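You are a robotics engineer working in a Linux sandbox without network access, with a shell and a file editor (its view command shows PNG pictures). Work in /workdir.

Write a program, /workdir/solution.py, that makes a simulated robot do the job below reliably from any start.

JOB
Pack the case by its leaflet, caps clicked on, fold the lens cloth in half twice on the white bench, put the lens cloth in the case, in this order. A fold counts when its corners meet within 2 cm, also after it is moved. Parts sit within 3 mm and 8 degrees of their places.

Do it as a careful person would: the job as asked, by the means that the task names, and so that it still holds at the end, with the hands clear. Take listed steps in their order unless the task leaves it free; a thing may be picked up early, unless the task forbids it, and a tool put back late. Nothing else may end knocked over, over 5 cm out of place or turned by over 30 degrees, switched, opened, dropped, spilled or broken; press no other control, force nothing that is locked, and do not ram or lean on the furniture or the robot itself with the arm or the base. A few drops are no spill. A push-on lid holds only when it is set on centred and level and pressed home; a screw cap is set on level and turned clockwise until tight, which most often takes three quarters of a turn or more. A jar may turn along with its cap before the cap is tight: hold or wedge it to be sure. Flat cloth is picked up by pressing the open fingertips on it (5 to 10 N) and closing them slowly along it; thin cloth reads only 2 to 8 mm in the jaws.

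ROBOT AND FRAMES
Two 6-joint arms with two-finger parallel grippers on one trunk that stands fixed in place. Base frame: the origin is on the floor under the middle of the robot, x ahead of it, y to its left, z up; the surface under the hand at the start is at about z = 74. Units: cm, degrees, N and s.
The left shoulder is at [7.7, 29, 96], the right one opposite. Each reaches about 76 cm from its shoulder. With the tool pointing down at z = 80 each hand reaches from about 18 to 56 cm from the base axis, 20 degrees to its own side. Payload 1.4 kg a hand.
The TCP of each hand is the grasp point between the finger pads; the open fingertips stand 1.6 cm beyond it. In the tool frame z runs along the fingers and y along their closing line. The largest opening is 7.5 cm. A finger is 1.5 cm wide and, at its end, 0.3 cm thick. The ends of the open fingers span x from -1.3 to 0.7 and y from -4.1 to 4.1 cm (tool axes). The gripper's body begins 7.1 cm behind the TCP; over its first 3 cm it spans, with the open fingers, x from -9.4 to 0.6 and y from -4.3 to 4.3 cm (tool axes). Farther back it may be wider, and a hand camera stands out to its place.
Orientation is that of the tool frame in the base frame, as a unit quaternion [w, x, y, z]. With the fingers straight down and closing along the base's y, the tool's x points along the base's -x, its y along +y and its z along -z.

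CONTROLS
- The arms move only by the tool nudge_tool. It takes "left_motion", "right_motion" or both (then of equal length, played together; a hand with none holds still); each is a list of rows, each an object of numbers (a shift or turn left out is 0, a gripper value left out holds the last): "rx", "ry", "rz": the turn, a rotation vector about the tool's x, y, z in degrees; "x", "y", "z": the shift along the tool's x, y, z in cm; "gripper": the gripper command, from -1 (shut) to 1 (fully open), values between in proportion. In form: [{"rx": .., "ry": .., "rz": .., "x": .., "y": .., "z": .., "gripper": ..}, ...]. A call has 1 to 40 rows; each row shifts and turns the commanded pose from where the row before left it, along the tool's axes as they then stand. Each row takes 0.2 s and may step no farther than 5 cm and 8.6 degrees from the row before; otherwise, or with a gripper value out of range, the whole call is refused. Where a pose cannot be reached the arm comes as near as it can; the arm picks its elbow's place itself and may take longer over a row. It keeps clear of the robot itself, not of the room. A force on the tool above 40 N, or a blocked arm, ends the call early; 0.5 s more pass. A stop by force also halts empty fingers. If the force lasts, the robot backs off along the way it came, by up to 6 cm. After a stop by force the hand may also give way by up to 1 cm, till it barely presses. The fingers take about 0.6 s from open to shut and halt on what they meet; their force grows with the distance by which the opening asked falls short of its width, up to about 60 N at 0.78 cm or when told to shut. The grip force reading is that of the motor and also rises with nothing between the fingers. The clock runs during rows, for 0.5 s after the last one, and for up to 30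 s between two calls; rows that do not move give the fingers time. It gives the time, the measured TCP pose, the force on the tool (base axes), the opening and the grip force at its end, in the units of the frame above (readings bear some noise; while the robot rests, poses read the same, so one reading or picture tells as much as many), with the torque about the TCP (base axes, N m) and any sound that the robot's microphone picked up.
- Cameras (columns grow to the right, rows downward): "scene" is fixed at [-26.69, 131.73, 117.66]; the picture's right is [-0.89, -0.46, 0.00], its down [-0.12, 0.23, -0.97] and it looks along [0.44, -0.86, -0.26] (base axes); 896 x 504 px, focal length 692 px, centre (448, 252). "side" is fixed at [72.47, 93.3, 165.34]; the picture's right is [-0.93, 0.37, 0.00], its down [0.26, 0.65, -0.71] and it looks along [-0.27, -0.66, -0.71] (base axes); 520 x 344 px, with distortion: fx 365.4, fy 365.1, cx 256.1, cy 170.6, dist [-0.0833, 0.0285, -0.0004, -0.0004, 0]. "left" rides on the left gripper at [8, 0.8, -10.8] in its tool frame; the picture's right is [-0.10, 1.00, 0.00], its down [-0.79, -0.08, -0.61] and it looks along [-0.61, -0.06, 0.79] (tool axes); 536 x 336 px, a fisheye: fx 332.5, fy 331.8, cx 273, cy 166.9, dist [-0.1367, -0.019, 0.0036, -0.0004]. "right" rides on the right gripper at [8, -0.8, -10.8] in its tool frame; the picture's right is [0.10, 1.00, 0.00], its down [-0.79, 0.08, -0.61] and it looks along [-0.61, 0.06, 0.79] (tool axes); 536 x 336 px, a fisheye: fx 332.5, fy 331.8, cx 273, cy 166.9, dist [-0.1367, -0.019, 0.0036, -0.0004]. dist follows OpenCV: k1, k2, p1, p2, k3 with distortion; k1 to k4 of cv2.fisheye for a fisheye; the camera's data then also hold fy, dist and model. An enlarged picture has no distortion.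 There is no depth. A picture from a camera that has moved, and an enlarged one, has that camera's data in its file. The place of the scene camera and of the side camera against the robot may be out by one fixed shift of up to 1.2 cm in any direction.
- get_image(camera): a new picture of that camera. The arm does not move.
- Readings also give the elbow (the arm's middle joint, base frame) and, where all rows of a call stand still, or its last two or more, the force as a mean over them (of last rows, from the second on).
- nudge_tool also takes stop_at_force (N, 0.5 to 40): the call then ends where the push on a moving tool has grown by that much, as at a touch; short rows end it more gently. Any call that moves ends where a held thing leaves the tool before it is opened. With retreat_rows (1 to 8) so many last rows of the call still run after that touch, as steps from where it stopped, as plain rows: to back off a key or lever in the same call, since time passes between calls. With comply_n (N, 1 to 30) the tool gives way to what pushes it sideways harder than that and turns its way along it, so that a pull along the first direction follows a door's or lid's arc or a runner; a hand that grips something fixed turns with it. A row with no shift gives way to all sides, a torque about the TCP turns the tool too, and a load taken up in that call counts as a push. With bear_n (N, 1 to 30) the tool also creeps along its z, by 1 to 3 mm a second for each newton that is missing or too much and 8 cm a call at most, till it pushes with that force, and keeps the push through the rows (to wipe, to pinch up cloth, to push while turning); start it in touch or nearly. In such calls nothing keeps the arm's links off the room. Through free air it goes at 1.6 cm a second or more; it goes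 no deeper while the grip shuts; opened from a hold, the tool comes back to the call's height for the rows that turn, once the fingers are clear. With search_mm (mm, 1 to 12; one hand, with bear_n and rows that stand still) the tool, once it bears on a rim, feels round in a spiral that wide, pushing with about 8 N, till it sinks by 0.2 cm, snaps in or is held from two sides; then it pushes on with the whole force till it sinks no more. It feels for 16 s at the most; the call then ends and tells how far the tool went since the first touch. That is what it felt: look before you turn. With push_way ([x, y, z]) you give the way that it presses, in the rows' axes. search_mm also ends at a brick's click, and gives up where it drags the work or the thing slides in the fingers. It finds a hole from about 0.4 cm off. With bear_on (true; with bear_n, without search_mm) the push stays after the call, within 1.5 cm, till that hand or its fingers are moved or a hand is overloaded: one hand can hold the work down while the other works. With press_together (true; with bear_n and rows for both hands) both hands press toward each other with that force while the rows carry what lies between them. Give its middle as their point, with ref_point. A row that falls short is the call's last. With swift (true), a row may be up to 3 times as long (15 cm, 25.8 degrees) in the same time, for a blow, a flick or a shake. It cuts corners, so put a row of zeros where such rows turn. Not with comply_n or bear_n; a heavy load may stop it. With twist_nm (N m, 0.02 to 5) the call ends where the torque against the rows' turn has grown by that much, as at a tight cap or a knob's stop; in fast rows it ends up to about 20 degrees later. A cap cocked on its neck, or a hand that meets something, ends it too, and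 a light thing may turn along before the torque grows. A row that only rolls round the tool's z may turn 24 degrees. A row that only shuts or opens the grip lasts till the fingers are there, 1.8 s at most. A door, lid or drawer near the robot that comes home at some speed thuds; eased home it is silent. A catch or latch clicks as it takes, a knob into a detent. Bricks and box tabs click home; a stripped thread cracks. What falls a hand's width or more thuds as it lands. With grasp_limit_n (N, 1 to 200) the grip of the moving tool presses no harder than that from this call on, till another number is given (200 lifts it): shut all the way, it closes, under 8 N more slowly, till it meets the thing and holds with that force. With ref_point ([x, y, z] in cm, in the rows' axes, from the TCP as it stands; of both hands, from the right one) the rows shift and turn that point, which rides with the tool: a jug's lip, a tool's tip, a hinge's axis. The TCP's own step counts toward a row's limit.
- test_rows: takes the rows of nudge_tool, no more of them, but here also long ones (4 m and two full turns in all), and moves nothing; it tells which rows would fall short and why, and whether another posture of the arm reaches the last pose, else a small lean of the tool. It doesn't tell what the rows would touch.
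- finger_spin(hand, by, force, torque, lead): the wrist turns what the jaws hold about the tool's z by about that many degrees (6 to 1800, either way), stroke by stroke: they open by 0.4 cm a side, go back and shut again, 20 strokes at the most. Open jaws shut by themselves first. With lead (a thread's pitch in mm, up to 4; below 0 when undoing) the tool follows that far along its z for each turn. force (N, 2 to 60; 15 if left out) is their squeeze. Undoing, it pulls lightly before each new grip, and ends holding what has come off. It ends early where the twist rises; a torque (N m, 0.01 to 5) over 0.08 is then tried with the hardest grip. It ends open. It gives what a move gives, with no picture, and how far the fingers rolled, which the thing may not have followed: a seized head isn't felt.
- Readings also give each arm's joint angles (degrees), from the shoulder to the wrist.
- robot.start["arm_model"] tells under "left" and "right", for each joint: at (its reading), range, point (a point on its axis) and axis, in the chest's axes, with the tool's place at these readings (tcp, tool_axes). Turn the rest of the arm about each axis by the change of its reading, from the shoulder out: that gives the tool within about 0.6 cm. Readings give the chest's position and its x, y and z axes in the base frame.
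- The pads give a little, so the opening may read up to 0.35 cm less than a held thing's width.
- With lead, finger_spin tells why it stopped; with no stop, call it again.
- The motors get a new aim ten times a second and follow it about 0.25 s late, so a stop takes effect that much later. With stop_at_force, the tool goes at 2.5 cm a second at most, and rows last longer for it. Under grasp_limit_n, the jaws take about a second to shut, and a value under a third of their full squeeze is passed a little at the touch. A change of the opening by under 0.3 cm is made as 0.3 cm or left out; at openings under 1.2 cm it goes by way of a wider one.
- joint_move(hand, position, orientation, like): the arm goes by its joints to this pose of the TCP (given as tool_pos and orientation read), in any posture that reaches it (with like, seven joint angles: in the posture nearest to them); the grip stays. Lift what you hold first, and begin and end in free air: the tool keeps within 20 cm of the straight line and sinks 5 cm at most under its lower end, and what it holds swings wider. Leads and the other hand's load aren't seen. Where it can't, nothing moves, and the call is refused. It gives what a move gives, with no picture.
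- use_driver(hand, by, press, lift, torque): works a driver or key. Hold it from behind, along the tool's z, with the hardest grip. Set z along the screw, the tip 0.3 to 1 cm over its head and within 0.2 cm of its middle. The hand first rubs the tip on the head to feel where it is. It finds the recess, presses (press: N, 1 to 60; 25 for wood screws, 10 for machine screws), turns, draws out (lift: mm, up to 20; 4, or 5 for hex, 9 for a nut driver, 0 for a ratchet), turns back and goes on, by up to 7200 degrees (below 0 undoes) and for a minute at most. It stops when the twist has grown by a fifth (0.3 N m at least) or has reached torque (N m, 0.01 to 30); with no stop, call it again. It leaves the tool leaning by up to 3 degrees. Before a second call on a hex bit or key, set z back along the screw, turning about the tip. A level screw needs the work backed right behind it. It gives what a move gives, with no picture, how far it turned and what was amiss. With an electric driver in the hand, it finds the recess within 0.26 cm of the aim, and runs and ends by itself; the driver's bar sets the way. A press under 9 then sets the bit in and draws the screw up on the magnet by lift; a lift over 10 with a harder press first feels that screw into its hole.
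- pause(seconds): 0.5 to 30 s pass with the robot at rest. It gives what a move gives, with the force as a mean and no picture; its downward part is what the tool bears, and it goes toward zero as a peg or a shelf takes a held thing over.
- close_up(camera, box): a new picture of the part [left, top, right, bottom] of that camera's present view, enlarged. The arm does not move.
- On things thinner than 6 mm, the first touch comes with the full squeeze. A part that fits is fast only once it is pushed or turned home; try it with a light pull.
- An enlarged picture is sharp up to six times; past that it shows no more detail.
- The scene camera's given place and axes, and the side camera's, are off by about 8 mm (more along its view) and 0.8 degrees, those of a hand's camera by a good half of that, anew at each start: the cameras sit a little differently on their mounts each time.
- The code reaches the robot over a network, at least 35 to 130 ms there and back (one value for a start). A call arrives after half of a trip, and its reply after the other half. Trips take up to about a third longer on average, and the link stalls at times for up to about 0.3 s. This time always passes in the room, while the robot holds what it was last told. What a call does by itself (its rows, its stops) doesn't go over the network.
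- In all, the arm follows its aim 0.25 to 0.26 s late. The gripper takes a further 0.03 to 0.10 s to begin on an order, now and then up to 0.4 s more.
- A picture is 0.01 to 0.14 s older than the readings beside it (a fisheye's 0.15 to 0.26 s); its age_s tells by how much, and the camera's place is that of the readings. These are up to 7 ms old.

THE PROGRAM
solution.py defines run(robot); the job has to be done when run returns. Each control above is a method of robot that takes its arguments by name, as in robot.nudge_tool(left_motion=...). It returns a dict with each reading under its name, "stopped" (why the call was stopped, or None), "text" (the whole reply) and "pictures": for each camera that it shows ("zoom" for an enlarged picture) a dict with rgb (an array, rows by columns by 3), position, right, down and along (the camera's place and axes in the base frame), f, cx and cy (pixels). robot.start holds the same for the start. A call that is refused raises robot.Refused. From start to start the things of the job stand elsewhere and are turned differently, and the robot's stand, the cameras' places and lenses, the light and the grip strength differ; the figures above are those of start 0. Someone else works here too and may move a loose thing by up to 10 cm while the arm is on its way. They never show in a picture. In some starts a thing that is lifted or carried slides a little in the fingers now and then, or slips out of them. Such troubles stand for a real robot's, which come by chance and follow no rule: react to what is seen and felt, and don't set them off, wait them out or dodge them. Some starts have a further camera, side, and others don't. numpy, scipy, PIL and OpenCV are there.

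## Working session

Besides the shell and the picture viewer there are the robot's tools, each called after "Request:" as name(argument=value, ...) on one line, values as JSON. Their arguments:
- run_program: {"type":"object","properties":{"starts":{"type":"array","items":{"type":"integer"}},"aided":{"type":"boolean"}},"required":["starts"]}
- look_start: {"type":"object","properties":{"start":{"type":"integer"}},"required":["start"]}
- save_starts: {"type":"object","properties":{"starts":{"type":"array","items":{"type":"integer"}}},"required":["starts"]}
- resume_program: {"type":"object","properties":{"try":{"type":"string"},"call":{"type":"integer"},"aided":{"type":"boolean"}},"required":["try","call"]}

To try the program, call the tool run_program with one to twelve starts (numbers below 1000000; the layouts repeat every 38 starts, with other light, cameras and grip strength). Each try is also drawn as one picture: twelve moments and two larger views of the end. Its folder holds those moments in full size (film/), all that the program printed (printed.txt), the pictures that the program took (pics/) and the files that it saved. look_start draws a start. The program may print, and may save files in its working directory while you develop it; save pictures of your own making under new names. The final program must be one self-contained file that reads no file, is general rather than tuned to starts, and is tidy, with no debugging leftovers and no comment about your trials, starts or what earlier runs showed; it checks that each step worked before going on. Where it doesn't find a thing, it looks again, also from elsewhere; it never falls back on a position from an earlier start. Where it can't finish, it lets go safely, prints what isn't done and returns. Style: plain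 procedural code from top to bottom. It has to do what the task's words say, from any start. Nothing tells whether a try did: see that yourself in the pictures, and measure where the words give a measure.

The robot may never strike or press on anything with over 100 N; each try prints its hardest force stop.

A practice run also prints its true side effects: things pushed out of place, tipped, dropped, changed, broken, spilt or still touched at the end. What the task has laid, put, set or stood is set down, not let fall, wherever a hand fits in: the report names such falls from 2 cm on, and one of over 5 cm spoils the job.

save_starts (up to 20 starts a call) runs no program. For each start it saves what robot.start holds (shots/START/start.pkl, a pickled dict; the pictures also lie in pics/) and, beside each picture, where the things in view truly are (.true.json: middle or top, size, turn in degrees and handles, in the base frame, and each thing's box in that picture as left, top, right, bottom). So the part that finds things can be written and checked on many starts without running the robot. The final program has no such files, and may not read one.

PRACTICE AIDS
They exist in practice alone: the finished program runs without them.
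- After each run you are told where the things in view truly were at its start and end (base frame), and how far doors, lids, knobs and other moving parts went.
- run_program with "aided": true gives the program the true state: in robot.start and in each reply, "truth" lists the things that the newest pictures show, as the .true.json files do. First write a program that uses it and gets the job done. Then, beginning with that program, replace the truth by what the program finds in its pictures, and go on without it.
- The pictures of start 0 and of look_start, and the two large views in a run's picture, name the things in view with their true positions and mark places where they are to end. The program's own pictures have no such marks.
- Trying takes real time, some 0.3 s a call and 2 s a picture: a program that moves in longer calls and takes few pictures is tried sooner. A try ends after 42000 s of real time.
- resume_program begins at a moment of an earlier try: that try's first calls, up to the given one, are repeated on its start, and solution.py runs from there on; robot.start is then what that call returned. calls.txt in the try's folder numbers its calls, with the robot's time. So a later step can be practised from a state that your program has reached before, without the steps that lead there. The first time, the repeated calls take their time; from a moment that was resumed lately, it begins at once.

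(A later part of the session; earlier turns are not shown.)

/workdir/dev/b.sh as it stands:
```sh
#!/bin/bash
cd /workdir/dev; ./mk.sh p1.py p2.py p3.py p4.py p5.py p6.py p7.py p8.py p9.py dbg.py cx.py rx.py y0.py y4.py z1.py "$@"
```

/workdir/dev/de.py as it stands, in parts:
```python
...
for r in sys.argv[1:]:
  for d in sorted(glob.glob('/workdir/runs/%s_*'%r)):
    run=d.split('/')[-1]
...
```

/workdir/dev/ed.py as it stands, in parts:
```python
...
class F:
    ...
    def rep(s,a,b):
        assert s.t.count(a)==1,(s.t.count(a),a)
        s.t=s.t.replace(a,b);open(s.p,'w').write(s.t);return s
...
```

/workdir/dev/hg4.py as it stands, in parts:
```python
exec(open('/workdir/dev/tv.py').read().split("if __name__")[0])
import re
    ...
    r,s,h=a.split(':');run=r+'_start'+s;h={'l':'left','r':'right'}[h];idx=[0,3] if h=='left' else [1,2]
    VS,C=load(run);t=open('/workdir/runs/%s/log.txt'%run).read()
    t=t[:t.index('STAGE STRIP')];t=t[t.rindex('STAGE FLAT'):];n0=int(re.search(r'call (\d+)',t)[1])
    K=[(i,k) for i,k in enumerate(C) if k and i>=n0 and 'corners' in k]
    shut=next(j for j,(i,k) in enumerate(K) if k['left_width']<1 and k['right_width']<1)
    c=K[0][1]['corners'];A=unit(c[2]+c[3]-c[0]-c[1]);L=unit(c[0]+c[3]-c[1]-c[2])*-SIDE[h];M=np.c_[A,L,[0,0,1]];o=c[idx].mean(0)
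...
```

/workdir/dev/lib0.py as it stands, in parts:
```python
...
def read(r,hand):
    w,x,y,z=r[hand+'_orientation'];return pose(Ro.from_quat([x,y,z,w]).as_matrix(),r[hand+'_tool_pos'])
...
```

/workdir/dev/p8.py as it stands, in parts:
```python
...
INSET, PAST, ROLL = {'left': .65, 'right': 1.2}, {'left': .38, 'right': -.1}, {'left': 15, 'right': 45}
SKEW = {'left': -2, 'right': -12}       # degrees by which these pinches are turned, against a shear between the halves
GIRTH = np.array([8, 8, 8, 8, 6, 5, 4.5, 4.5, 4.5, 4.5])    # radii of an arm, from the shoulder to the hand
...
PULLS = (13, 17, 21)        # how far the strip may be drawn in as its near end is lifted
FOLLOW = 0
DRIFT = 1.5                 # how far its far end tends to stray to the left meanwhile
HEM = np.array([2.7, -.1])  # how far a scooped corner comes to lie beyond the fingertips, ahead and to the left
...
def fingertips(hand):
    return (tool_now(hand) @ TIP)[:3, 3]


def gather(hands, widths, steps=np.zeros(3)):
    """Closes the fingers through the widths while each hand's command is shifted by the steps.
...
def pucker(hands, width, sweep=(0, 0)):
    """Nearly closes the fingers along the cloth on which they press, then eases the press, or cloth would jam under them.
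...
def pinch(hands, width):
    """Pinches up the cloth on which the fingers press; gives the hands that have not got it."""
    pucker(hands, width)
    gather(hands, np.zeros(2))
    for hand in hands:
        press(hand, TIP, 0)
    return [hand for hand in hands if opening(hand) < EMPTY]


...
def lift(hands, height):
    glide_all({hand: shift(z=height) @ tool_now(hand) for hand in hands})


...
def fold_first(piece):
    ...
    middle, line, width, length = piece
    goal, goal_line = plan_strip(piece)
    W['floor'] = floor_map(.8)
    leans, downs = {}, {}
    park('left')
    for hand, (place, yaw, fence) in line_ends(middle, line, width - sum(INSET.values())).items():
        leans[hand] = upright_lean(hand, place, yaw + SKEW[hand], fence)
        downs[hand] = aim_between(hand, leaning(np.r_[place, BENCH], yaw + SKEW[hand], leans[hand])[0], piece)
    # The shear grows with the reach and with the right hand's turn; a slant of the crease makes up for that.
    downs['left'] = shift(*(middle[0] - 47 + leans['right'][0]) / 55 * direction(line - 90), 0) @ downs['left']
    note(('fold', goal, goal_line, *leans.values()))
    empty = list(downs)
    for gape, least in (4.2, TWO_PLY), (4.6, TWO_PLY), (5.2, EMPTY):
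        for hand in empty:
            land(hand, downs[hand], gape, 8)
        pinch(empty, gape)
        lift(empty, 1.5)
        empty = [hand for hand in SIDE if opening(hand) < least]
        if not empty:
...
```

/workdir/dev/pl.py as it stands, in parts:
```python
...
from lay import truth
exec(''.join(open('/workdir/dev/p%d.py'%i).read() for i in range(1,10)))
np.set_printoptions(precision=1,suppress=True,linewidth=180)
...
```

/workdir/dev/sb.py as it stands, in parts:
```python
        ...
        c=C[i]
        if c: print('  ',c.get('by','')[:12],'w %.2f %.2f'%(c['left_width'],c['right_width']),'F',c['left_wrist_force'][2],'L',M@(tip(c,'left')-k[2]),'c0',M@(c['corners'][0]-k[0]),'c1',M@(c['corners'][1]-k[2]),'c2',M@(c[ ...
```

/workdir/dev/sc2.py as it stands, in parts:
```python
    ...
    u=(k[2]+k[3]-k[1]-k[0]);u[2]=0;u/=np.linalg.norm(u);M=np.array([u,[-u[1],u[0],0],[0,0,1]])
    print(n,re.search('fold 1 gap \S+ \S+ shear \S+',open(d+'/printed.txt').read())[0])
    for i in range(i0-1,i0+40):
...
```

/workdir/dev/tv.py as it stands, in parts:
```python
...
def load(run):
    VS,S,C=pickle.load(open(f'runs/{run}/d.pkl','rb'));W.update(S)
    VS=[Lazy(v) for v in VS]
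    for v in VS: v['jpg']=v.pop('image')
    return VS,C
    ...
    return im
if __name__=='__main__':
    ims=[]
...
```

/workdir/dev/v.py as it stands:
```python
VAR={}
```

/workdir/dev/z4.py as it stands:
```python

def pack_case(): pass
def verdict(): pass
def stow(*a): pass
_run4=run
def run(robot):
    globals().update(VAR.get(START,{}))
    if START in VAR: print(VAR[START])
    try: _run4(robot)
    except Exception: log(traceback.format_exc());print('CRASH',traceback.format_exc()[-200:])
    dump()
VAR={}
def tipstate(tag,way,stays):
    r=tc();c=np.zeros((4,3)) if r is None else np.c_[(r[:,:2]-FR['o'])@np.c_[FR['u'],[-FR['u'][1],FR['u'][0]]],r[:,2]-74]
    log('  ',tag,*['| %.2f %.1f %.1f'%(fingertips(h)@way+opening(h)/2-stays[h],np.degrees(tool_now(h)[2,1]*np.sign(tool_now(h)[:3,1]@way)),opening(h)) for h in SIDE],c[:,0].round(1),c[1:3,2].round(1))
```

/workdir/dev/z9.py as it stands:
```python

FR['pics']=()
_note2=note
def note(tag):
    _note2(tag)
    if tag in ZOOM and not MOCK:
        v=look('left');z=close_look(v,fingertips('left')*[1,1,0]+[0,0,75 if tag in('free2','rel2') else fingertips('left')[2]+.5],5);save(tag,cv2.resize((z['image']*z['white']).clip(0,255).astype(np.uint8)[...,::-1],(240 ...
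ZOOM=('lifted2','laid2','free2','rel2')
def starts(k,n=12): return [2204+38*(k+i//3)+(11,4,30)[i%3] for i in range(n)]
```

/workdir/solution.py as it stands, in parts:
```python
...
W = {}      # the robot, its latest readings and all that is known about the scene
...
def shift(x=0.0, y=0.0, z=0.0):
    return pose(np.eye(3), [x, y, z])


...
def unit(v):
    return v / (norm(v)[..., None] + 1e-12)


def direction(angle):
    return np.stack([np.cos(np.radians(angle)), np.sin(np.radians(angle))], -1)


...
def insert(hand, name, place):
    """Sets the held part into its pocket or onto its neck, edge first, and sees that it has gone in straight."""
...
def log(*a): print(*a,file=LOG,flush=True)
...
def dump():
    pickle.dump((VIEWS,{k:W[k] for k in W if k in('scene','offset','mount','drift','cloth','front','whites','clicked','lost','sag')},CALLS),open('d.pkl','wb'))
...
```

```bash
cd /workdir/dev; cat > fn.py <<'E'
import sys
t=''.join(open('/workdir/dev/p%d.py'%i).read()+'\n\n\n' for i in range(1,10))
for n in sys.argv[1:]:
    a=t.index('def %s('%n);print(t[a:t.find('\n\n\n',a)])
E
python3 fn.py press follow send anchor settle
```

```text
def press(hand, grip, force):
    """Pushes the frame grip straight down with the force."""
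    start, end = joints_for(hand, W['command'][hand]), read_joints(hand) + leads(hand, grip, np.array([0, 0, -force]))
    return send({hand: [start + (end - start) * k for k in (.34, .67, 1, 1)]})
def follow(ways, width=None, **how):
    """Runs each hand along its list of poses, each joint's command leading by its dead band."""
    angles = {}
    for hand, poses in ways.items():
        q = np.array([read_joints(hand)] + [motor_angles(hand, T) for T in poses])
        angles[hand] = q[1:] + W['sag'][hand] + SLACK * np.tanh(np.diff(q, axis=0) / .05)
    return send(angles, None if width is None else np.broadcast_to(width, len(poses)), **how)
def send(angles, widths=None, **how):
    """Commands each hand through its list of joint angles; tells whether all rows ran."""
    poses, grips = {hand: [W['command'][hand]] for hand in angles}, []
    for i, row in enumerate(zip(*angles.values())):
        ways = paths_to({hand: way[-1] for hand, way in poses.items()},
                        {hand: forward(hand, q) for hand, q in zip(angles, row)}, 4.9, 8.4)
        for hand, way in ways.items():
            poses[hand] += way
        grips += [{} if widths is None else {'gripper': float(min(2 * widths[i] / FULL_OPEN - 1, 1))}] * len(way)
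    for i in range(0, len(grips), 40):
        rows = {hand + '_motion': [dict(zip(('x', 'y', 'z', 'rx', 'ry', 'rz'), map(float, between(A, B))), **grip)
                                   for A, B, grip in zip(way[i:], way[i + 1:], grips[i:i + 40])]
                for hand, way in poses.items()}
        reply = call('nudge_tool', **rows, **how, grasp_limit_n=max(W['squeeze'][hand] for hand in angles))
        for hand, way in poses.items():
            W['command'][hand] = way[:i + 41][-1]
            if read_joints(hand)[2] < 16:       # an elbow that is past straight doesn't come back by itself
                anchor(hand, W['command'][hand])
            elif reply['stopped'] or how or 'out of reach' in reply['text'] or hand in W['adrift']:
                anchor(hand, read_pose(hand))
        if reply['stopped']:
            for hand in SIDE.keys() - poses:        # a stop also cancels the command of a hand at rest
                anchor(hand, W['command'][hand])
            return False
    return True
def anchor(hand, command):
    """Commands a pose by the joints, after which the commanded pose is known exactly; if refused, it is adrift."""
    W['command'][hand] = command
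    W['adrift'].add(hand)
    with contextlib.suppress(Trouble):
        call('joint_move', hand=hand, position=command[:3, 3].tolist(), like=np.insert(joints_for(hand, command), 2, 0).tolist(),
             orientation=np.roll(Rotation.from_matrix(command[:3, :3]).as_quat(), 1).tolist())
        W['adrift'].remove(hand)
def settle(hand, goal, grip=np.eye(4), within=(.1, .1, .2, 1.5, 1.5, 3), tries=8):
    """Brings the frame grip to the goal although the joints stick and slip, by moving few of them at a time."""
    extra = np.zeros(6)
    for _ in range(tries):
        miss = miss_of(hand, goal, grip) / within
        if max(norm(miss[:2]), *abs(miss[2:])) < 1:
            return True
        q = read_joints(hand)
        now = tool_now(hand)
        J = jacobian(hand, joints_for(hand, now), shift(*(now @ grip)[:3, 3])) / np.array(within)[:, None]
        options = []
        for subset in range(1, 64):
            moving = np.array([subset >> i & 1 for i in range(6)], bool)
            K = J * moving
            step = np.linalg.solve(K.T @ K + .05 * np.eye(6), K.T @ miss)
            step = np.sign(step) * np.maximum(abs(step), np.minimum(SLACK, .3))
            options.append((((miss - K @ step) ** 2).sum() + ((K * np.minimum(SLACK, .3) / 2) ** 2).sum(), step))
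        step = min(options, key=lambda option: option[0])[1]
        if not send({hand: [q + step + W['sag'][hand] + np.sign(step) * (SLACK + extra)]}):
            return False
        learn_sag(hand, q)
        stuck = (step != 0) & ((read_joints(hand) - q) * np.sign(step) < .12)
        extra = np.where(stuck, np.minimum(extra + .1, .6), 0)
    return False
```

```bash
cd /workdir/dev; python3 - <<'E'
from ed import F
f=F('p8.py')
f.rep("'right': -12}  ","'right': -7}   ")
f.rep("""    # The shear grows with the reach and with the right hand's turn; a slant of the crease makes up for that.
    downs['left'] = shift(*(middle[0] - 47 + leans['right'][0]) / 55 * direction(line - 90), 0) @ downs['left']
""","""    # The shear grows with the reach; a slant of the crease makes up for that.
    downs['left'] = shift(*(middle[0] - 47) / 55 * direction(line - 90), 0) @ downs['left']
""")
f.rep("""    pucker(hands, width)
    gather(hands, np.zeros(2))
""","""    pucker(hands, width)
    lift(hands, RISE)
    gather(hands, np.zeros(2))
""")
f.rep("FOLLOW = 0\n","FOLLOW = .5\nRISE = .3\n")
E
cat > z10.py <<'E'

class Done(BaseException): pass
_note10=note
def note(tag):
    _note10(tag)
    if tag=='rel': log('STAGE STRIP');raise Done
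_run10=run
def run(robot):
    try: _run10(robot)
    except Done: dump()
E
cat > hg5.py <<'E'
exec(open('/workdir/dev/tv.py').read().split("if __name__")[0])
import re,glob
sys.path.insert(0,'/workdir/dev');import stg
for r in sys.argv[1:]:
  for d in sorted(glob.glob('/workdir/runs/%s_*'%r)):
    run=d.split('/')[-1]
    try:
        VS,C=load(run);t=open(d+'/log.txt').read();t=t[:t.index('STAGE STRIP')];t=t[t.index('STAGE FLAT'):];n0=int(re.search(r'call (\d+)',t)[1])
        g=np.array(re.search(r'fold 1 gap (\S+) (\S+) shear (\S+) (\S+)',open(d+'/printed.txt').read()).groups(),float)
    except Exception as e: print(run,e);continue
    K=[k for i,k in enumerate(C) if k and i>=n0 and 'corners' in k]
    shut=next(j for j,k in enumerate(K) if k['left_width']<1 and k['right_width']<1)
    lnd=max(j for j,k in enumerate(K[:shut]) if k['left_width']>3.3 and k['right_width']>3.3)
    c=K[0]['corners'];A=unit(c[2]+c[3]-c[0]-c[1]);s=run[:3]+':'+run[-4:]+' L%02d'%(int(run[-4:])%38)+' g '+stg.f(g[0],g[1])+' s '+stg.f(-g[3])+' A'*('again' in t)
    def z(j,h): W['reply']=K[j];return fingertips(h)[2]-74
    for h,idx in (('left',[0,3]),('right',[1,2])):
        s+=' | z '+stg.f(z(lnd,h),z(shut-1,h))+' in '+stg.f(*(K[shut-1]['corners']-c)[idx]@A,*(K[shut]['corners']-c)[idx]@A)+' w %.2f %.2f'%(K[shut][h+'_width'],K[-4][h+'_width'])
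    print(s)
E
echo "VAR={5244+k:{'RISE':.6} for k in range(38)}" > v.py; ./b.sh z4.py z9.py z10.py v.py; python3 -m py_compile ../solution.py && python3 hg5.py 129
```

```text
129:5172 L04 g +.2 -.5 s +.2 | z -.5 -.3 in +1.5 -1.7 +1.7 -2.0 w 0.15 7.50 | z -.1 +.2 in +1.3 -1.4 +1.7 -2.0 w 0.16 7.46
129:5175 L07 g +.1 -.9 s -.5 | z -.6 -.5 in +1.4 -1.8 +1.5 -2.1 w 0.18 1.17 | z -.1 +.1 in +1.6 -2.1 +1.1 -3.7 w 0.13 7.24
129:5177 L09 g -.3 -.1 s +.4 | z -.3 -.2 in +1.5 -1.6 +1.9 -1.7 w 0.14 1.20 | z -.1 +.0 in +1.5 -1.5 +1.7 -1.9 w 0.18 7.49
129:5179 L11 g +.3 -.3 s +.1 | z -.3 -.3 in +1.1 -1.3 +1.5 -2.1 w 0.15 1.15 | z +.2 +.4 in +1.3 -1.7 +1.6 -2.3 w 0.18 7.44
129:5184 L16 g +2.2 -.1 s -.4 | z -.5 -.4 in +1.5 -1.4 +2.1 -2.0 w 0.42 1.23 | z +.2 +.4 in +1.4 -1.4 +1.8 -1.9 w 0.18 7.24
129:5190 L22 g -.7 -.3 s +.6 | z -.4 -.4 in +1.6 -1.6 +2.4 -1.6 w 0.14 1.23 | z +.1 +.3 in +1.4 -1.6 +1.6 -2.0 w 0.17 7.50
129:5194 L26 g +.2 -.1 s +.2 | z -.3 -.1 in +1.4 -1.6 +1.9 -1.8 w 0.16 1.17 | z +.1 +.3 in +1.5 -1.5 +1.9 -2.0 w 0.16 7.49
129:5196 L28 g +.7 -.2 s -.1 | z -.2 -.2 in +1.5 -1.8 +1.7 -2.1 w 0.15 1.24 | z +.1 +.2 in +1.7 -1.5 +2.0 -2.0 w 0.16 7.50
129:5198 L30 g +.1 -.3 s +.4 | z -.5 -.4 in +1.5 -1.7 +1.7 -1.8 w 0.15 1.20 | z +.1 +.2 in +1.9 -1.5 +2.2 -1.7 w 0.16 7.50
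129:5199 L31 g -.0 -.2 s +.4 | z -.2 -.2 in +1.0 -1.4 +1.8 -1.7 w 0.16 1.22 | z -.2 -.0 in +1.7 -1.7 +1.8 -2.0 w 0.16 7.46
129:5201 L33 g +.5 -.3 s +.4 | z -.6 -.5 in +1.3 -1.2 +2.0 -1.2 w 0.18 1.20 | z -.1 +.1 in +2.2 -2.5 +3.8 -3.0 w 0.21 7.46
129:5205 L37 g +.4 -1.2 s -.7 | z -.3 -.3 in +1.3 -1.5 +1.7 -2.2 w 0.15 1.25 | z -.0 +.1 in +1.4 -1.6 +2.3 -2.4 w 0.15 7.47
```

Request:
run_program(starts=[5213,5217,5222,5228,5234,5243,5251,5255,5260,5266,5272,5281], aided=true)

```text
start 5213: the program ran to its end; ended at 163 s after 69 calls; force stops 0; side effects: none; picture: runs/130_start5213/film.png
truly, at the start (base frame, cm): polish tin middle [43.4, -37.6, 75.6], turned 42.0 degrees; eye loupe middle [34.4, -46.5, 75.8], turned 152.0 degrees; lens brush middle [44.0, -51.9, 77.8], turned -9.0 degrees; dust blower middle [35.2, -36.9, 78.6], turned -162.0 degrees; swab tube middle [35.6, -5.1, 77.5], turned -11.0 degrees; lens cleaner middle [41.9, -13.5, 78.1], turned -81.0 degrees; cleaner cap middle [32.6, -11.4, 75.3], turned 15.0 degrees; swab cap middle [36.3, -22.3, 74.7], turned -86.0 degrees; polish cap middle [42.9, -28.5, 74.6], turned -90.0 degrees; lens cloth middle [51.3, 12.5, 74.0], its own corners [[39.1, 29.1, 74.1], [34.8, 1.3, 74.1], [62.7, -3.5, 74.1], [67.0, 24.3, 74.1]], 100% lying open; white bench top [64.0, -11.5, 74.0], turned -90.0 degrees; case top [58.0, -35.9, 74.5], turned -90.0 degrees; blue case middle [58.0, -29.5, 75.2], turned -90.0 degrees
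truly, at the end (base frame, cm): polish tin middle [43.4, -37.6, 75.6], turned 42.0 degrees; eye loupe middle [34.4, -46.5, 75.8], turned 152.0 degrees; lens brush middle [44.0, -51.9, 77.8], turned -9.0 degrees; dust blower middle [35.2, -36.9, 78.6], turned -162.0 degrees; swab tube middle [35.6, -5.1, 77.5], turned -11.0 degrees; lens cleaner middle [41.9, -13.5, 78.1], turned -81.0 degrees; cleaner cap middle [32.6, -11.4, 75.3], turned 15.0 degrees; swab cap middle [36.3, -22.3, 74.7], turned -86.0 degrees; polish cap middle [42.9, -28.5, 74.6], turned -90.0 degrees; lens cloth middle [49.4, 15.9, 74.2], its own corners [[65.0, 19.2, 74.2], [37.5, 25.2, 74.2], [37.2, 25.5, 74.1], [64.7, 19.4, 74.1]], 54% lying open; white bench top [64.0, -11.5, 74.0], turned -90.0 degrees; case top [58.0, -35.9, 74.5], turned -90.0 degrees; blue case middle [58.0, -29.5, 75.2], turned -90.0 degrees; leaflet middle [81.1, -26.7, 87.3], turned -88.0 degrees
fold 1 gap -0.1 -0.2 shear -0.3 -0.4

start 5217: the program ran to its end; ended at 181 s after 73 calls; force stops 0; side effects: none; picture: runs/130_start5217/film.png
truly, at the start (base frame, cm): polish tin middle [38.0, -22.0, 75.6], turned -149.0 degrees; eye loupe middle [39.4, -46.9, 75.8], turned -65.0 degrees; lens brush middle [28.4, -19.5, 77.8], turned 173.0 degrees; dust blower middle [30.0, -39.6, 78.6], turned -156.0 degrees; swab tube middle [38.0, -32.6, 77.5], turned -173.0 degrees; lens cleaner middle [34.2, -14.1, 78.1], turned 105.0 degrees; cleaner cap middle [33.0, -5.1, 75.3], turned 153.0 degrees; swab cap middle [38.8, -6.2, 74.7], turned -56.0 degrees; polish cap middle [29.2, -28.3, 74.6], turned 79.0 degrees; lens cloth middle [51.2, 20.3, 74.0], its own corners [[39.4, 37.3, 74.1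], [34.4, 9.7, 74.1], [62.2, 4.1, 74.1], [67.3, 31.7, 74.1]], 100% lying open; white bench top [59.0, -6.5, 74.0], turned -90.0 degrees; case top [53.0, -30.9, 74.5], turned -90.0 degrees; blue case middle [53.0, -24.5, 75.2], turned -90.0 degrees
truly, at the end (base frame, cm): polish tin middle [38.0, -22.0, 75.6], turned -149.0 degrees; eye loupe middle [39.4, -46.9, 75.8], turned -65.0 degrees; lens brush middle [28.4, -19.5, 77.8], turned 173.0 degrees; dust blower middle [30.0, -39.6, 78.6], turned -156.0 degrees; swab tube middle [38.0, -32.6, 77.5], turned -173.0 degrees; lens cleaner middle [34.2, -14.1, 78.1], turned 105.0 degrees; cleaner cap middle [33.0, -5.1, 75.3], turned 153.0 degrees; swab cap middle [38.8, -6.2, 74.7], turned -56.0 degrees; polish cap middle [29.2, -28.3, 74.6], turned 79.0 degrees; lens cloth middle [47.2, 11.7, 74.2], its own corners [[61.6, 18.3, 74.1], [33.5, 18.3, 74.2], [33.3, 18.6, 74.1], [61.5, 18.4, 74.1]], 53% lying open; white bench top [59.0, -6.5, 74.0], turned -90.0 degrees; case top [53.0, -30.9, 74.5], turned -90.0 degrees; blue case middle [53.0, -24.5, 75.2], turned -90.0 degrees; leaflet middle [78.4, -24.5, 87.3], turned -92.0 degrees
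fold 1 gap -0.1 -0.3 shear -0.1 -0.2

start 5222: the program ran to its end; ended at 171 s after 72 calls; force stops 0; side effects: none; picture: runs/130_start5222/film.png
truly, at the start (base frame, cm): polish tin middle [29.6, -48.2, 75.6], turned -25.0 degrees; eye loupe middle [34.9, -38.5, 75.8], turned -33.0 degrees; lens brush middle [37.1, -10.3, 77.8], turned -92.0 degrees; dust blower middle [47.9, -50.8, 78.6], turned 155.0 degrees; swab tube middle [39.2, -18.5, 77.5], turned -17.0 degrees; lens cleaner middle [38.2, -27.8, 78.1], turned 75.0 degrees; cleaner cap middle [28.9, -7.1, 75.3], turned 17.0 degrees; swab cap middle [32.0, -21.4, 74.7], turned -118.0 degrees; polish cap middle [30.3, -27.8, 74.6], turned 95.0 degrees; lens cloth middle [44.5, 19.3, 74.0], its own corners [[28.4, 32.2, 74.1], [31.5, 4.2, 74.1], [59.7, 6.9, 74.1], [56.6, 34.8, 74.1]], 100% lying open; white bench top [59.0, -6.5, 74.0], turned -90.0 degrees; case top [53.0, -30.9, 74.5], turned -90.0 degrees; blue case middle [53.0, -24.5, 75.2], turned -90.0 degrees
truly, at the end (base frame, cm): polish tin middle [29.6, -48.2, 75.6], turned -25.0 degrees; eye loupe middle [34.9, -38.5, 75.8], turned -33.0 degrees; lens brush middle [37.1, -10.3, 77.8], turned -92.0 degrees; dust blower middle [47.9, -50.8, 78.6], turned 155.0 degrees; swab tube middle [39.2, -18.5, 77.5], turned -17.0 degrees; lens cleaner middle [38.2, -27.8, 78.1], turned 75.0 degrees; cleaner cap middle [28.9, -7.1, 75.3], turned 17.0 degrees; swab cap middle [32.0, -21.4, 74.7], turned -118.0 degrees; polish cap middle [30.3, -27.8, 74.6], turned 95.0 degrees; lens cloth middle [47.4, 15.1, 74.1], its own corners [[61.9, 22.2, 74.2], [33.7, 21.9, 74.1], [33.6, 21.8, 74.1], [61.8, 21.1, 74.1]],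 52% lying open; white bench top [59.0, -6.5, 74.0], turned -90.0 degrees; case top [53.0, -30.9, 74.5], turned -90.0 degrees; blue case middle [53.0, -24.5, 75.2], turned -90.0 degrees; leaflet middle [77.8, -24.3, 87.3], turned -92.0 degrees
fold 1 gap 1.1 0.1 shear -0.1 -0.1

start 5228: the program ran to its end; ended at 165 s after 74 calls; force stops 0; side effects: none; picture: runs/130_start5228/film.png
truly, at the start (base frame, cm): polish tin middle [49.0, -54.1, 75.6], turned -162.0 degrees; eye loupe middle [41.5, -50.0, 75.8], turned 3.0 degrees; lens brush middle [36.5, -15.6, 77.8], turned -137.0 degrees; dust blower middle [50.1, -47.1, 78.6], turned 0.0 degrees; swab tube middle [35.7, -32.0, 77.5], turned -96.0 degrees; lens cleaner middle [36.0, -7.7, 78.1], turned 35.0 degrees; cleaner cap middle [29.1, -2.5, 75.3], turned 54.0 degrees; swab cap middle [29.4, -8.0, 74.7], turned -114.0 degrees; polish cap middle [28.9, -26.9, 74.6], turned -93.0 degrees; lens cloth middle [45.4, 16.6, 74.0], its own corners [[27.5, 27.0, 74.1], [34.8, -0.2, 74.1], [62.3, 6.6, 74.1], [55.1, 33.8, 74.1]], 100% lying open; white bench top [59.0, -6.5, 74.0], turned -90.0 degrees; case top [53.0, -30.9, 74.5], turned -90.0 degrees; blue case middle [53.0, -24.5, 75.2], turned -90.0 degrees
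truly, at the end (base frame, cm): polish tin middle [49.0, -54.1, 75.6], turned -162.0 degrees; eye loupe middle [41.5, -50.0, 75.8], turned 3.0 degrees; lens brush middle [36.5, -15.6, 77.8], turned -137.0 degrees; dust blower middle [50.1, -47.1, 78.6], turned 0.0 degrees; swab tube middle [35.7, -32.0, 77.5], turned -96.0 degrees; lens cleaner middle [36.0, -7.7, 78.1], turned 35.0 degrees; cleaner cap middle [29.1, -2.5, 75.3], turned 54.0 degrees; swab cap middle [29.4, -8.0, 74.7], turned -114.0 degrees; polish cap middle [28.9, -26.9, 74.6], turned -93.0 degrees; lens cloth middle [46.3, 18.1, 74.2], its own corners [[60.7, 25.4, 74.2], [32.5, 24.7, 74.2], [32.4, 24.8, 74.1], [60.6, 24.5, 74.1]], 53% lying open; white bench top [59.0, -6.5, 74.0], turned -90.0 degrees; case top [53.0, -30.9, 74.5], turned -90.0 degrees; blue case middle [53.0, -24.5, 75.2], turned -90.0 degrees; leaflet middle [82.3, -25.7, 87.3], turned -91.0 degrees
fold 1 gap 0.9 -0.1 shear -0.1 -0.1

start 5234: the program ran to its end; ended at 157 s after 74 calls; force stops 0; side effects: none; picture: runs/130_start5234/film.png
truly, at the start (base frame, cm): polish tin middle [31.9, -49.0, 75.6], turned 156.0 degrees; eye loupe middle [27.2, -8.5, 75.8], turned -173.0 degrees; lens brush middle [28.0, -39.9, 77.8], turned 86.0 degrees; dust blower middle [27.3, -31.8, 78.6], turned -60.0 degrees; swab tube middle [22.6, -0.5, 77.5], turned 57.0 degrees; lens cleaner middle [34.0, -23.5, 78.1], turned -11.0 degrees; cleaner cap middle [20.8, -12.0, 75.3], turned 12.0 degrees; swab cap middle [34.5, -6.0, 74.7], turned -114.0 degrees; polish cap middle [25.0, -22.5, 74.6], turned -104.0 degrees; lens cloth middle [37.3, 14.9, 74.0], its own corners [[20.5, 26.9, 74.1], [25.1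, -0.9, 74.1], [53.2, 3.3, 74.1], [48.6, 31.1, 74.1]], 100% lying open; white bench top [54.0, -6.5, 74.0], turned -90.0 degrees; case top [48.0, -30.9, 74.5], turned -90.0 degrees; blue case middle [48.0, -24.5, 75.2], turned -90.0 degrees
truly, at the end (base frame, cm): polish tin middle [31.9, -49.0, 75.6], turned 156.0 degrees; eye loupe middle [27.2, -8.5, 75.8], turned -173.0 degrees; lens brush middle [28.0, -39.9, 77.8], turned 86.0 degrees; dust blower middle [27.3, -31.8, 78.6], turned -60.0 degrees; swab tube middle [22.6, -0.5, 77.5], turned 57.0 degrees; lens cleaner middle [34.0, -23.5, 78.1], turned -11.0 degrees; cleaner cap middle [20.8, -12.0, 75.3], turned 12.0 degrees; swab cap middle [34.5, -6.0, 74.7], turned -114.0 degrees; polish cap middle [25.0, -22.5, 74.6], turned -104.0 degrees; lens cloth middle [42.3, 12.1, 74.1], its own corners [[53.5, 23.6, 74.2], [27.1, 13.8, 74.1], [27.1, 14.0, 74.1], [54.0, 22.6, 74.1]], 53% lying open; white bench top [54.0, -6.5, 74.0], turned -90.0 degrees; case top [48.0, -30.9, 74.5], turned -90.0 degrees; blue case middle [48.0, -24.5, 75.2], turned -90.0 degrees; leaflet middle [74.3, -17.2, 87.3], turned -84.0 degrees
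fold 1 gap 1.1 -0.2 shear 0.1 0.1

start 5243: the program ran to its end; ended at 194 s after 88 calls; force stops 0; side effects: none; picture: runs/130_start5243/film.png
truly, at the start (base frame, cm): polish tin middle [39.8, -46.5, 75.6], turned 29.0 degrees; eye loupe middle [27.1, -30.8, 75.8], turned 98.0 degrees; lens brush middle [32.3, -48.7, 77.8], turned 157.0 degrees; dust blower middle [25.4, -47.4, 78.6], turned -102.0 degrees; swab tube middle [34.0, -21.8, 77.5], turned -12.0 degrees; lens cleaner middle [32.8, -6.8, 78.1], turned 87.0 degrees; cleaner cap middle [27.2, -4.9, 75.3], turned 129.0 degrees; swab cap middle [31.9, -12.5, 74.7], turned 155.0 degrees; polish cap middle [25.6, -22.6, 74.6], turned -92.0 degrees; lens cloth middle [40.9, 20.4, 74.0], its own corners [[30.1, 38.1, 74.1], [23.5, 10.7, 74.1], [51.0, 3.6, 74.1], [57.5, 31.0, 74.1]], 100% lying open; white bench top [54.0, -6.5, 74.0], turned -90.0 degrees; case top [48.0, -30.9, 74.5], turned -90.0 degrees; blue case middle [48.0, -24.5, 75.2], turned -90.0 degrees
truly, at the end (base frame, cm): polish tin middle [39.8, -46.5, 75.6], turned 29.0 degrees; eye loupe middle [27.1, -30.8, 75.8], turned 98.0 degrees; lens brush middle [32.3, -48.7, 77.8], turned 157.0 degrees; dust blower middle [25.4, -47.4, 78.6], turned -102.0 degrees; swab tube middle [34.0, -21.8, 77.5], turned -12.0 degrees; lens cleaner middle [32.8, -6.8, 78.1], turned 87.0 degrees; cleaner cap middle [27.2, -4.9, 75.3], turned 129.0 degrees; swab cap middle [31.9, -12.5, 74.7], turned 155.0 degrees; polish cap middle [25.6, -22.6, 74.6], turned -92.0 degrees; lens cloth middle [47.0, 19.2, 74.2], its own corners [[61.4, 26.3, 74.2], [33.2, 26.0, 74.2], [33.2, 26.1, 74.1], [61.3, 25.4, 74.1]], 53%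 lying open; white bench top [54.0, -6.5, 74.0], turned -90.0 degrees; case top [48.0, -30.9, 74.5], turned -90.0 degrees; blue case middle [48.0, -24.5, 75.2], turned -90.0 degrees; leaflet middle [74.3, -27.0, 87.3], turned -83.0 degrees
fold 1 gap 0.9 -0.1 shear -0.1 -0.0

start 5251: the program ran to its end; ended at 158 s after 71 calls; force stops 0; side effects: none; picture: runs/130_start5251/film.png
truly, at the start (base frame, cm): polish tin middle [43.4, -37.6, 75.6], turned 42.0 degrees; eye loupe middle [34.4, -46.5, 75.8], turned 152.0 degrees; lens brush middle [44.0, -51.9, 77.8], turned -9.0 degrees; dust blower middle [35.2, -36.9, 78.6], turned -162.0 degrees; swab tube middle [35.6, -5.1, 77.5], turned -11.0 degrees; lens cleaner middle [41.9, -13.5, 78.1], turned -81.0 degrees; cleaner cap middle [32.6, -11.4, 75.3], turned 15.0 degrees; swab cap middle [36.3, -22.3, 74.7], turned -86.0 degrees; polish cap middle [42.9, -28.5, 74.6], turned -90.0 degrees; lens cloth middle [51.3, 12.5, 74.0], its own corners [[39.1, 29.1, 74.1], [34.8, 1.3, 74.1], [62.7, -3.5, 74.1], [67.0, 24.3, 74.1]], 100% lying open; white bench top [64.0, -11.5, 74.0], turned -90.0 degrees; case top [58.0, -35.9, 74.5], turned -90.0 degrees; blue case middle [58.0, -29.5, 75.2], turned -90.0 degrees
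truly, at the end (base frame, cm): polish tin middle [43.4, -37.6, 75.6], turned 42.0 degrees; eye loupe middle [34.4, -46.5, 75.8], turned 152.0 degrees; lens brush middle [44.0, -51.9, 77.8], turned -9.0 degrees; dust blower middle [35.2, -36.9, 78.6], turned -162.0 degrees; swab tube middle [35.6, -5.1, 77.5], turned -11.0 degrees; lens cleaner middle [41.9, -13.5, 78.1], turned -81.0 degrees; cleaner cap middle [32.6, -11.4, 75.3], turned 15.0 degrees; swab cap middle [36.3, -22.3, 74.7], turned -86.0 degrees; polish cap middle [42.9, -28.5, 74.6], turned -90.0 degrees; lens cloth middle [46.3, 19.9, 74.2], its own corners [[60.5, 26.6, 74.2], [32.3, 25.6, 74.1], [32.8, 27.5, 74.1], [60.9, 26.1, 74.1]], 55% lying open; white bench top [64.0, -11.5, 74.0], turned -90.0 degrees; case top [58.0, -35.9, 74.5], turned -90.0 degrees; blue case middle [58.0, -29.5, 75.2], turned -90.0 degrees
{'RISE': 0.6}
fold 1 gap 0.5 -1.9 shear 0.4 0.5

start 5255: the program ran to its end; ended at 173 s after 73 calls; force stops 0; side effects: none; picture: runs/130_start5255/film.png
truly, at the start (base frame, cm): polish tin middle [38.0, -22.0, 75.6], turned -149.0 degrees; eye loupe middle [39.4, -46.9, 75.8], turned -65.0 degrees; lens brush middle [28.4, -19.5, 77.8], turned 173.0 degrees; dust blower middle [30.0, -39.6, 78.6], turned -156.0 degrees; swab tube middle [38.0, -32.6, 77.5], turned -173.0 degrees; lens cleaner middle [34.2, -14.1, 78.1], turned 105.0 degrees; cleaner cap middle [33.0, -5.1, 75.3], turned 153.0 degrees; swab cap middle [38.8, -6.2, 74.7], turned -56.0 degrees; polish cap middle [29.2, -28.3, 74.6], turned 79.0 degrees; lens cloth middle [51.2, 20.3, 74.0], its own corners [[39.4, 37.3, 74.1], [34.4, 9.7, 74.1], [62.2, 4.1, 74.1], [67.3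, 31.7, 74.1]], 100% lying open; white bench top [59.0, -6.5, 74.0], turned -90.0 degrees; case top [53.0, -30.9, 74.5], turned -90.0 degrees; blue case middle [53.0, -24.5, 75.2], turned -90.0 degrees; leaflet middle [78.4, -24.5, 87.3], turned -92.0 degrees
truly, at the end (base frame, cm): polish tin middle [38.0, -22.0, 75.6], turned -149.0 degrees; eye loupe middle [39.4, -46.9, 75.8], turned -65.0 degrees; lens brush middle [28.4, -19.5, 77.8], turned 173.0 degrees; dust blower middle [30.0, -39.6, 78.6], turned -156.0 degrees; swab tube middle [38.0, -32.6, 77.5], turned -173.0 degrees; lens cleaner middle [34.2, -14.1, 78.1], turned 105.0 degrees; cleaner cap middle [33.0, -5.1, 75.3], turned 153.0 degrees; swab cap middle [38.8, -6.2, 74.7], turned -56.0 degrees; polish cap middle [29.2, -28.3, 74.6], turned 79.0 degrees; lens cloth middle [47.6, 11.1, 74.2], its own corners [[62.4, 17.3, 74.2], [34.2, 18.4, 74.2], [34.1, 18.5, 74.1], [62.2, 16.8, 74.1]], 53% lying open; white bench top [59.0, -6.5, 74.0], turned -90.0 degrees; case top [53.0, -30.9, 74.5], turned -90.0 degrees; blue case middle [53.0, -24.5, 75.2], turned -90.0 degrees; leaflet middle [78.4, -24.5, 87.3], turned -92.0 degrees
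{'RISE': 0.6}
fold 1 gap 0.5 -0.1 shear -0.2 -0.1

start 5260: the program ran to its end; ended at 177 s after 75 calls; force stops 0; side effects: none; picture: runs/130_start5260/film.png
truly, at the start (base frame, cm): polish tin middle [29.6, -48.2, 75.6], turned -25.0 degrees; eye loupe middle [34.9, -38.5, 75.8], turned -33.0 degrees; lens brush middle [37.1, -10.3, 77.8], turned -92.0 degrees; dust blower middle [47.9, -50.8, 78.6], turned 155.0 degrees; swab tube middle [39.2, -18.5, 77.5], turned -17.0 degrees; lens cleaner middle [38.2, -27.8, 78.1], turned 75.0 degrees; cleaner cap middle [28.9, -7.1, 75.3], turned 17.0 degrees; swab cap middle [32.0, -21.4, 74.7], turned -118.0 degrees; polish cap middle [30.3, -27.8, 74.6], turned 95.0 degrees; lens cloth middle [44.5, 19.3, 74.0], its own corners [[28.4, 32.2, 74.1], [31.5, 4.2, 74.1], [59.7, 6.9, 74.1], [56.6, 34.8, 74.1]], 100% lying open; white bench top [59.0, -6.5, 74.0], turned -90.0 degrees; case top [53.0, -30.9, 74.5], turned -90.0 degrees; blue case middle [53.0, -24.5, 75.2], turned -90.0 degrees
truly, at the end (base frame, cm): polish tin middle [29.6, -48.2, 75.6], turned -25.0 degrees; eye loupe middle [34.9, -38.5, 75.8], turned -33.0 degrees; lens brush middle [37.1, -10.3, 77.8], turned -92.0 degrees; dust blower middle [47.9, -50.8, 78.6], turned 155.0 degrees; swab tube middle [39.2, -18.5, 77.5], turned -17.0 degrees; lens cleaner middle [38.2, -27.8, 78.1], turned 75.0 degrees; cleaner cap middle [28.9, -7.1, 75.3], turned 17.0 degrees; swab cap middle [32.0, -21.4, 74.7], turned -118.0 degrees; polish cap middle [30.3, -27.8, 74.6], turned 95.0 degrees; lens cloth middle [47.4, 14.8, 74.2], its own corners [[62.0, 21.4, 74.2], [33.8, 21.7, 74.2], [33.7, 21.9, 74.1], [61.8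, 21.0, 74.1]], 53% lying open; white bench top [59.0, -6.5, 74.0], turned -90.0 degrees; case top [53.0, -30.9, 74.5], turned -90.0 degrees; blue case middle [53.0, -24.5, 75.2], turned -90.0 degrees; leaflet middle [77.8, -24.3, 87.3], turned -92.0 degrees
{'RISE': 0.6}
fold 1 gap 0.4 -0.2 shear -0.2 -0.1

start 5266: the program ran to its end; ended at 169 s after 73 calls; force stops 0; side effects: none; picture: runs/130_start5266/film.png
truly, at the start (base frame, cm): polish tin middle [49.0, -54.1, 75.6], turned -162.0 degrees; eye loupe middle [41.5, -50.0, 75.8], turned 3.0 degrees; lens brush middle [36.5, -15.6, 77.8], turned -137.0 degrees; dust blower middle [50.1, -47.1, 78.6], turned 0.0 degrees; swab tube middle [35.7, -32.0, 77.5], turned -96.0 degrees; lens cleaner middle [36.0, -7.7, 78.1], turned 35.0 degrees; cleaner cap middle [29.1, -2.5, 75.3], turned 54.0 degrees; swab cap middle [29.4, -8.0, 74.7], turned -114.0 degrees; polish cap middle [28.9, -26.9, 74.6], turned -93.0 degrees; lens cloth middle [45.4, 16.6, 74.0], its own corners [[27.5, 27.0, 74.1], [34.8, -0.2, 74.1], [62.3, 6.6, 74.1], [55.1, 33.8, 74.1]], 100% lying open; white bench top [59.0, -6.5, 74.0], turned -90.0 degrees; case top [53.0, -30.9, 74.5], turned -90.0 degrees; blue case middle [53.0, -24.5, 75.2], turned -90.0 degrees
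truly, at the end (base frame, cm): polish tin middle [49.0, -54.1, 75.6], turned -162.0 degrees; eye loupe middle [41.5, -50.0, 75.8], turned 3.0 degrees; lens brush middle [36.5, -15.6, 77.8], turned -137.0 degrees; dust blower middle [50.1, -47.1, 78.6], turned 0.0 degrees; swab tube middle [35.7, -32.0, 77.5], turned -96.0 degrees; lens cleaner middle [36.0, -7.7, 78.1], turned 35.0 degrees; cleaner cap middle [29.1, -2.5, 75.3], turned 54.0 degrees; swab cap middle [29.4, -8.0, 74.7], turned -114.0 degrees; polish cap middle [28.9, -26.9, 74.6], turned -93.0 degrees; lens cloth middle [46.3, 18.3, 74.2], its own corners [[60.9, 25.0, 74.2], [32.8, 25.1, 74.1], [32.3, 24.9, 74.1], [60.5, 24.9, 74.1]], 53% lying open; white bench top [59.0, -6.5, 74.0], turned -90.0 degrees; case top [53.0, -30.9, 74.5], turned -90.0 degrees; blue case middle [53.0, -24.5, 75.2], turned -90.0 degrees
{'RISE': 0.6}
fold 1 gap 0.1 0.2 shear -0.4 -0.5

start 5272: the program ran to its end; ended at 165 s after 73 calls; force stops 0; side effects: none; picture: runs/130_start5272/film.png
truly, at the start (base frame, cm): polish tin middle [31.9, -49.0, 75.6], turned 156.0 degrees; eye loupe middle [27.2, -8.5, 75.8], turned -173.0 degrees; lens brush middle [28.0, -39.9, 77.8], turned 86.0 degrees; dust blower middle [27.3, -31.8, 78.6], turned -60.0 degrees; swab tube middle [22.6, -0.5, 77.5], turned 57.0 degrees; lens cleaner middle [34.0, -23.5, 78.1], turned -11.0 degrees; cleaner cap middle [20.8, -12.0, 75.3], turned 12.0 degrees; swab cap middle [34.5, -6.0, 74.7], turned -114.0 degrees; polish cap middle [25.0, -22.5, 74.6], turned -104.0 degrees; lens cloth middle [37.3, 14.9, 74.0], its own corners [[20.5, 26.9, 74.1], [25.1, -0.9, 74.1], [53.2, 3.3, 74.1], [48.6, 31.1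, 74.1]], 100% lying open; white bench top [54.0, -6.5, 74.0], turned -90.0 degrees; case top [48.0, -30.9, 74.5], turned -90.0 degrees; blue case middle [48.0, -24.5, 75.2], turned -90.0 degrees; leaflet middle [74.3, -17.2, 87.3], turned -84.0 degrees
truly, at the end (base frame, cm): polish tin middle [31.9, -49.0, 75.6], turned 156.0 degrees; eye loupe middle [27.2, -8.5, 75.8], turned -173.0 degrees; lens brush middle [28.0, -39.9, 77.8], turned 86.0 degrees; dust blower middle [27.3, -31.8, 78.6], turned -60.0 degrees; swab tube middle [22.6, -0.5, 77.5], turned 57.0 degrees; lens cleaner middle [34.0, -23.5, 78.1], turned -11.0 degrees; cleaner cap middle [20.8, -12.0, 75.3], turned 12.0 degrees; swab cap middle [34.5, -6.0, 74.7], turned -114.0 degrees; polish cap middle [25.0, -22.5, 74.6], turned -104.0 degrees; lens cloth middle [42.3, 13.3, 74.2], its own corners [[53.3, 24.8, 74.1], [27.0, 14.6, 74.1], [27.0, 15.0, 74.1], [53.6, 24.3, 74.1]], 53% lying open; white bench top [54.0, -6.5, 74.0], turned -90.0 degrees; case top [48.0, -30.9, 74.5], turned -90.0 degrees; blue case middle [48.0, -24.5, 75.2], turned -90.0 degrees; leaflet middle [74.3, -17.2, 87.3], turned -84.0 degrees
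{'RISE': 0.6}
fold 1 gap 0.6 -0.4 shear 0.1 0.1

start 5281: the program ran to its end; ended at 183 s after 90 calls; force stops 0; side effects: none; picture: runs/130_start5281/film.png
truly, at the start (base frame, cm): polish tin middle [39.8, -46.5, 75.6], turned 29.0 degrees; eye loupe middle [27.1, -30.8, 75.8], turned 98.0 degrees; lens brush middle [32.3, -48.7, 77.8], turned 157.0 degrees; dust blower middle [25.4, -47.4, 78.6], turned -102.0 degrees; swab tube middle [34.0, -21.8, 77.5], turned -12.0 degrees; lens cleaner middle [32.8, -6.8, 78.1], turned 87.0 degrees; cleaner cap middle [27.2, -4.9, 75.3], turned 129.0 degrees; swab cap middle [31.9, -12.5, 74.7], turned 155.0 degrees; polish cap middle [25.6, -22.6, 74.6], turned -92.0 degrees; lens cloth middle [40.9, 20.4, 74.0], its own corners [[30.1, 38.1, 74.1], [23.5, 10.7, 74.1], [51.0, 3.6, 74.1], [57.5, 31.0, 74.1]], 100% lying open; white bench top [54.0, -6.5, 74.0], turned -90.0 degrees; case top [48.0, -30.9, 74.5], turned -90.0 degrees; blue case middle [48.0, -24.5, 75.2], turned -90.0 degrees
truly, at the end (base frame, cm): polish tin middle [39.8, -46.5, 75.6], turned 29.0 degrees; eye loupe middle [27.1, -30.8, 75.8], turned 98.0 degrees; lens brush middle [32.3, -48.7, 77.8], turned 157.0 degrees; dust blower middle [25.4, -47.4, 78.6], turned -102.0 degrees; swab tube middle [34.0, -21.8, 77.5], turned -12.0 degrees; lens cleaner middle [32.8, -6.8, 78.1], turned 87.0 degrees; cleaner cap middle [27.2, -4.9, 75.3], turned 129.0 degrees; swab cap middle [31.9, -12.5, 74.7], turned 155.0 degrees; polish cap middle [25.6, -22.6, 74.6], turned -92.0 degrees; lens cloth middle [47.0, 19.0, 74.2], its own corners [[61.7, 25.6, 74.2], [33.5, 26.0, 74.2], [33.3, 26.0, 74.1], [61.5, 25.1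, 74.1]], 53% lying open; white bench top [54.0, -6.5, 74.0], turned -90.0 degrees; case top [48.0, -30.9, 74.5], turned -90.0 degrees; blue case middle [48.0, -24.5, 75.2], turned -90.0 degrees; leaflet middle [74.3, -27.0, 87.3], turned -83.0 degrees
{'RISE': 0.6}
fold 1 gap 0.5 0.0 shear -0.2 -0.2
```

```bash
cd /workdir/dev; python3 hg5.py 130
```

```text
130:5213 L07 g -.1 -.2 s +.4 | z -.5 -.2 in +1.5 -1.7 +1.5 -1.9 w 0.15 0.15 | z -.1 +.3 in +1.1 -1.4 +1.7 -2.1 w 0.16 0.16
130:5217 L11 g -.1 -.3 s +.2 | z -.3 -.1 in +1.3 -2.0 +1.3 -2.1 w 0.15 0.15 | z +.0 +.5 in +1.4 -1.7 +1.3 -2.0 w 0.18 0.18
130:5222 L16 g +1.1 +.1 s +.1 | z -.6 -.3 in +1.2 -1.8 +.9 -2.6 w 0.13 0.13 | z +.2 +.5 in +1.4 -1.5 +1.5 -2.0 w 0.18 0.18
130:5228 L22 g +.9 -.1 s +.1 | z -.3 -.2 in +1.1 -1.5 +1.3 -2.1 w 0.14 0.14 | z +.2 +.9 in +.9 -1.1 +1.3 -1.9 w 0.17 0.17
130:5234 L28 g +1.1 -.2 s -.1 | z -.2 -.1 in +1.4 -1.7 +1.4 -2.0 w 0.16 0.16 | z +.1 +.4 in +1.5 -1.6 +1.4 -2.0 w 0.20 0.20
130:5243 L37 g +.9 -.1 s +.0 | z -.3 -.1 in +1.1 -1.8 +1.0 -2.4 w 0.14 0.14 | z +.1 +.4 in +1.6 -1.4 +1.6 -1.9 w 0.18 0.19
130:5251 L07 g +.5 -1.9 s -.5 | z -.5 -.1 in +1.3 -1.5 +1.4 -1.8 w 0.15 0.15 | z -.1 +.5 in +1.4 -1.6 +2.1 -2.2 w 0.18 0.18
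130:5255 L11 g +.5 -.1 s +.1 | z -.3 +.1 in +1.6 -1.7 +1.2 -2.3 w 0.15 0.15 | z -.0 +.6 in +1.5 -1.6 +1.3 -2.3 w 0.18 0.18
130:5260 L16 g +.4 -.2 s +.1 | z -.6 -.3 in +1.5 -1.7 +1.0 -2.4 w 0.15 0.15 | z +.2 +.6 in +1.2 -1.3 +1.4 -2.1 w 0.17 0.17
130:5266 L22 g +.1 +.2 s +.5 | z -.2 +.1 in +1.0 -1.5 +1.2 -2.3 w 0.15 0.15 | z +.2 +.6 in +2.0 -1.5 +1.5 -2.0 w 0.18 0.18
130:5272 L28 g +.6 -.4 s -.1 | z -.2 +.4 in +1.3 -1.7 +1.3 -2.3 w 0.15 0.14 | z +.0 +.7 in +1.5 -1.6 +1.5 -2.0 w 0.17 0.18
130:5281 L37 g +.5 +.0 s +.2 | z -.4 +.3 in +1.3 -1.8 +1.1 -2.7 w 0.15 0.15 | z -.0 +.5 in +1.3 -1.6 +1.2 -2.2 w 0.15 0.19
```

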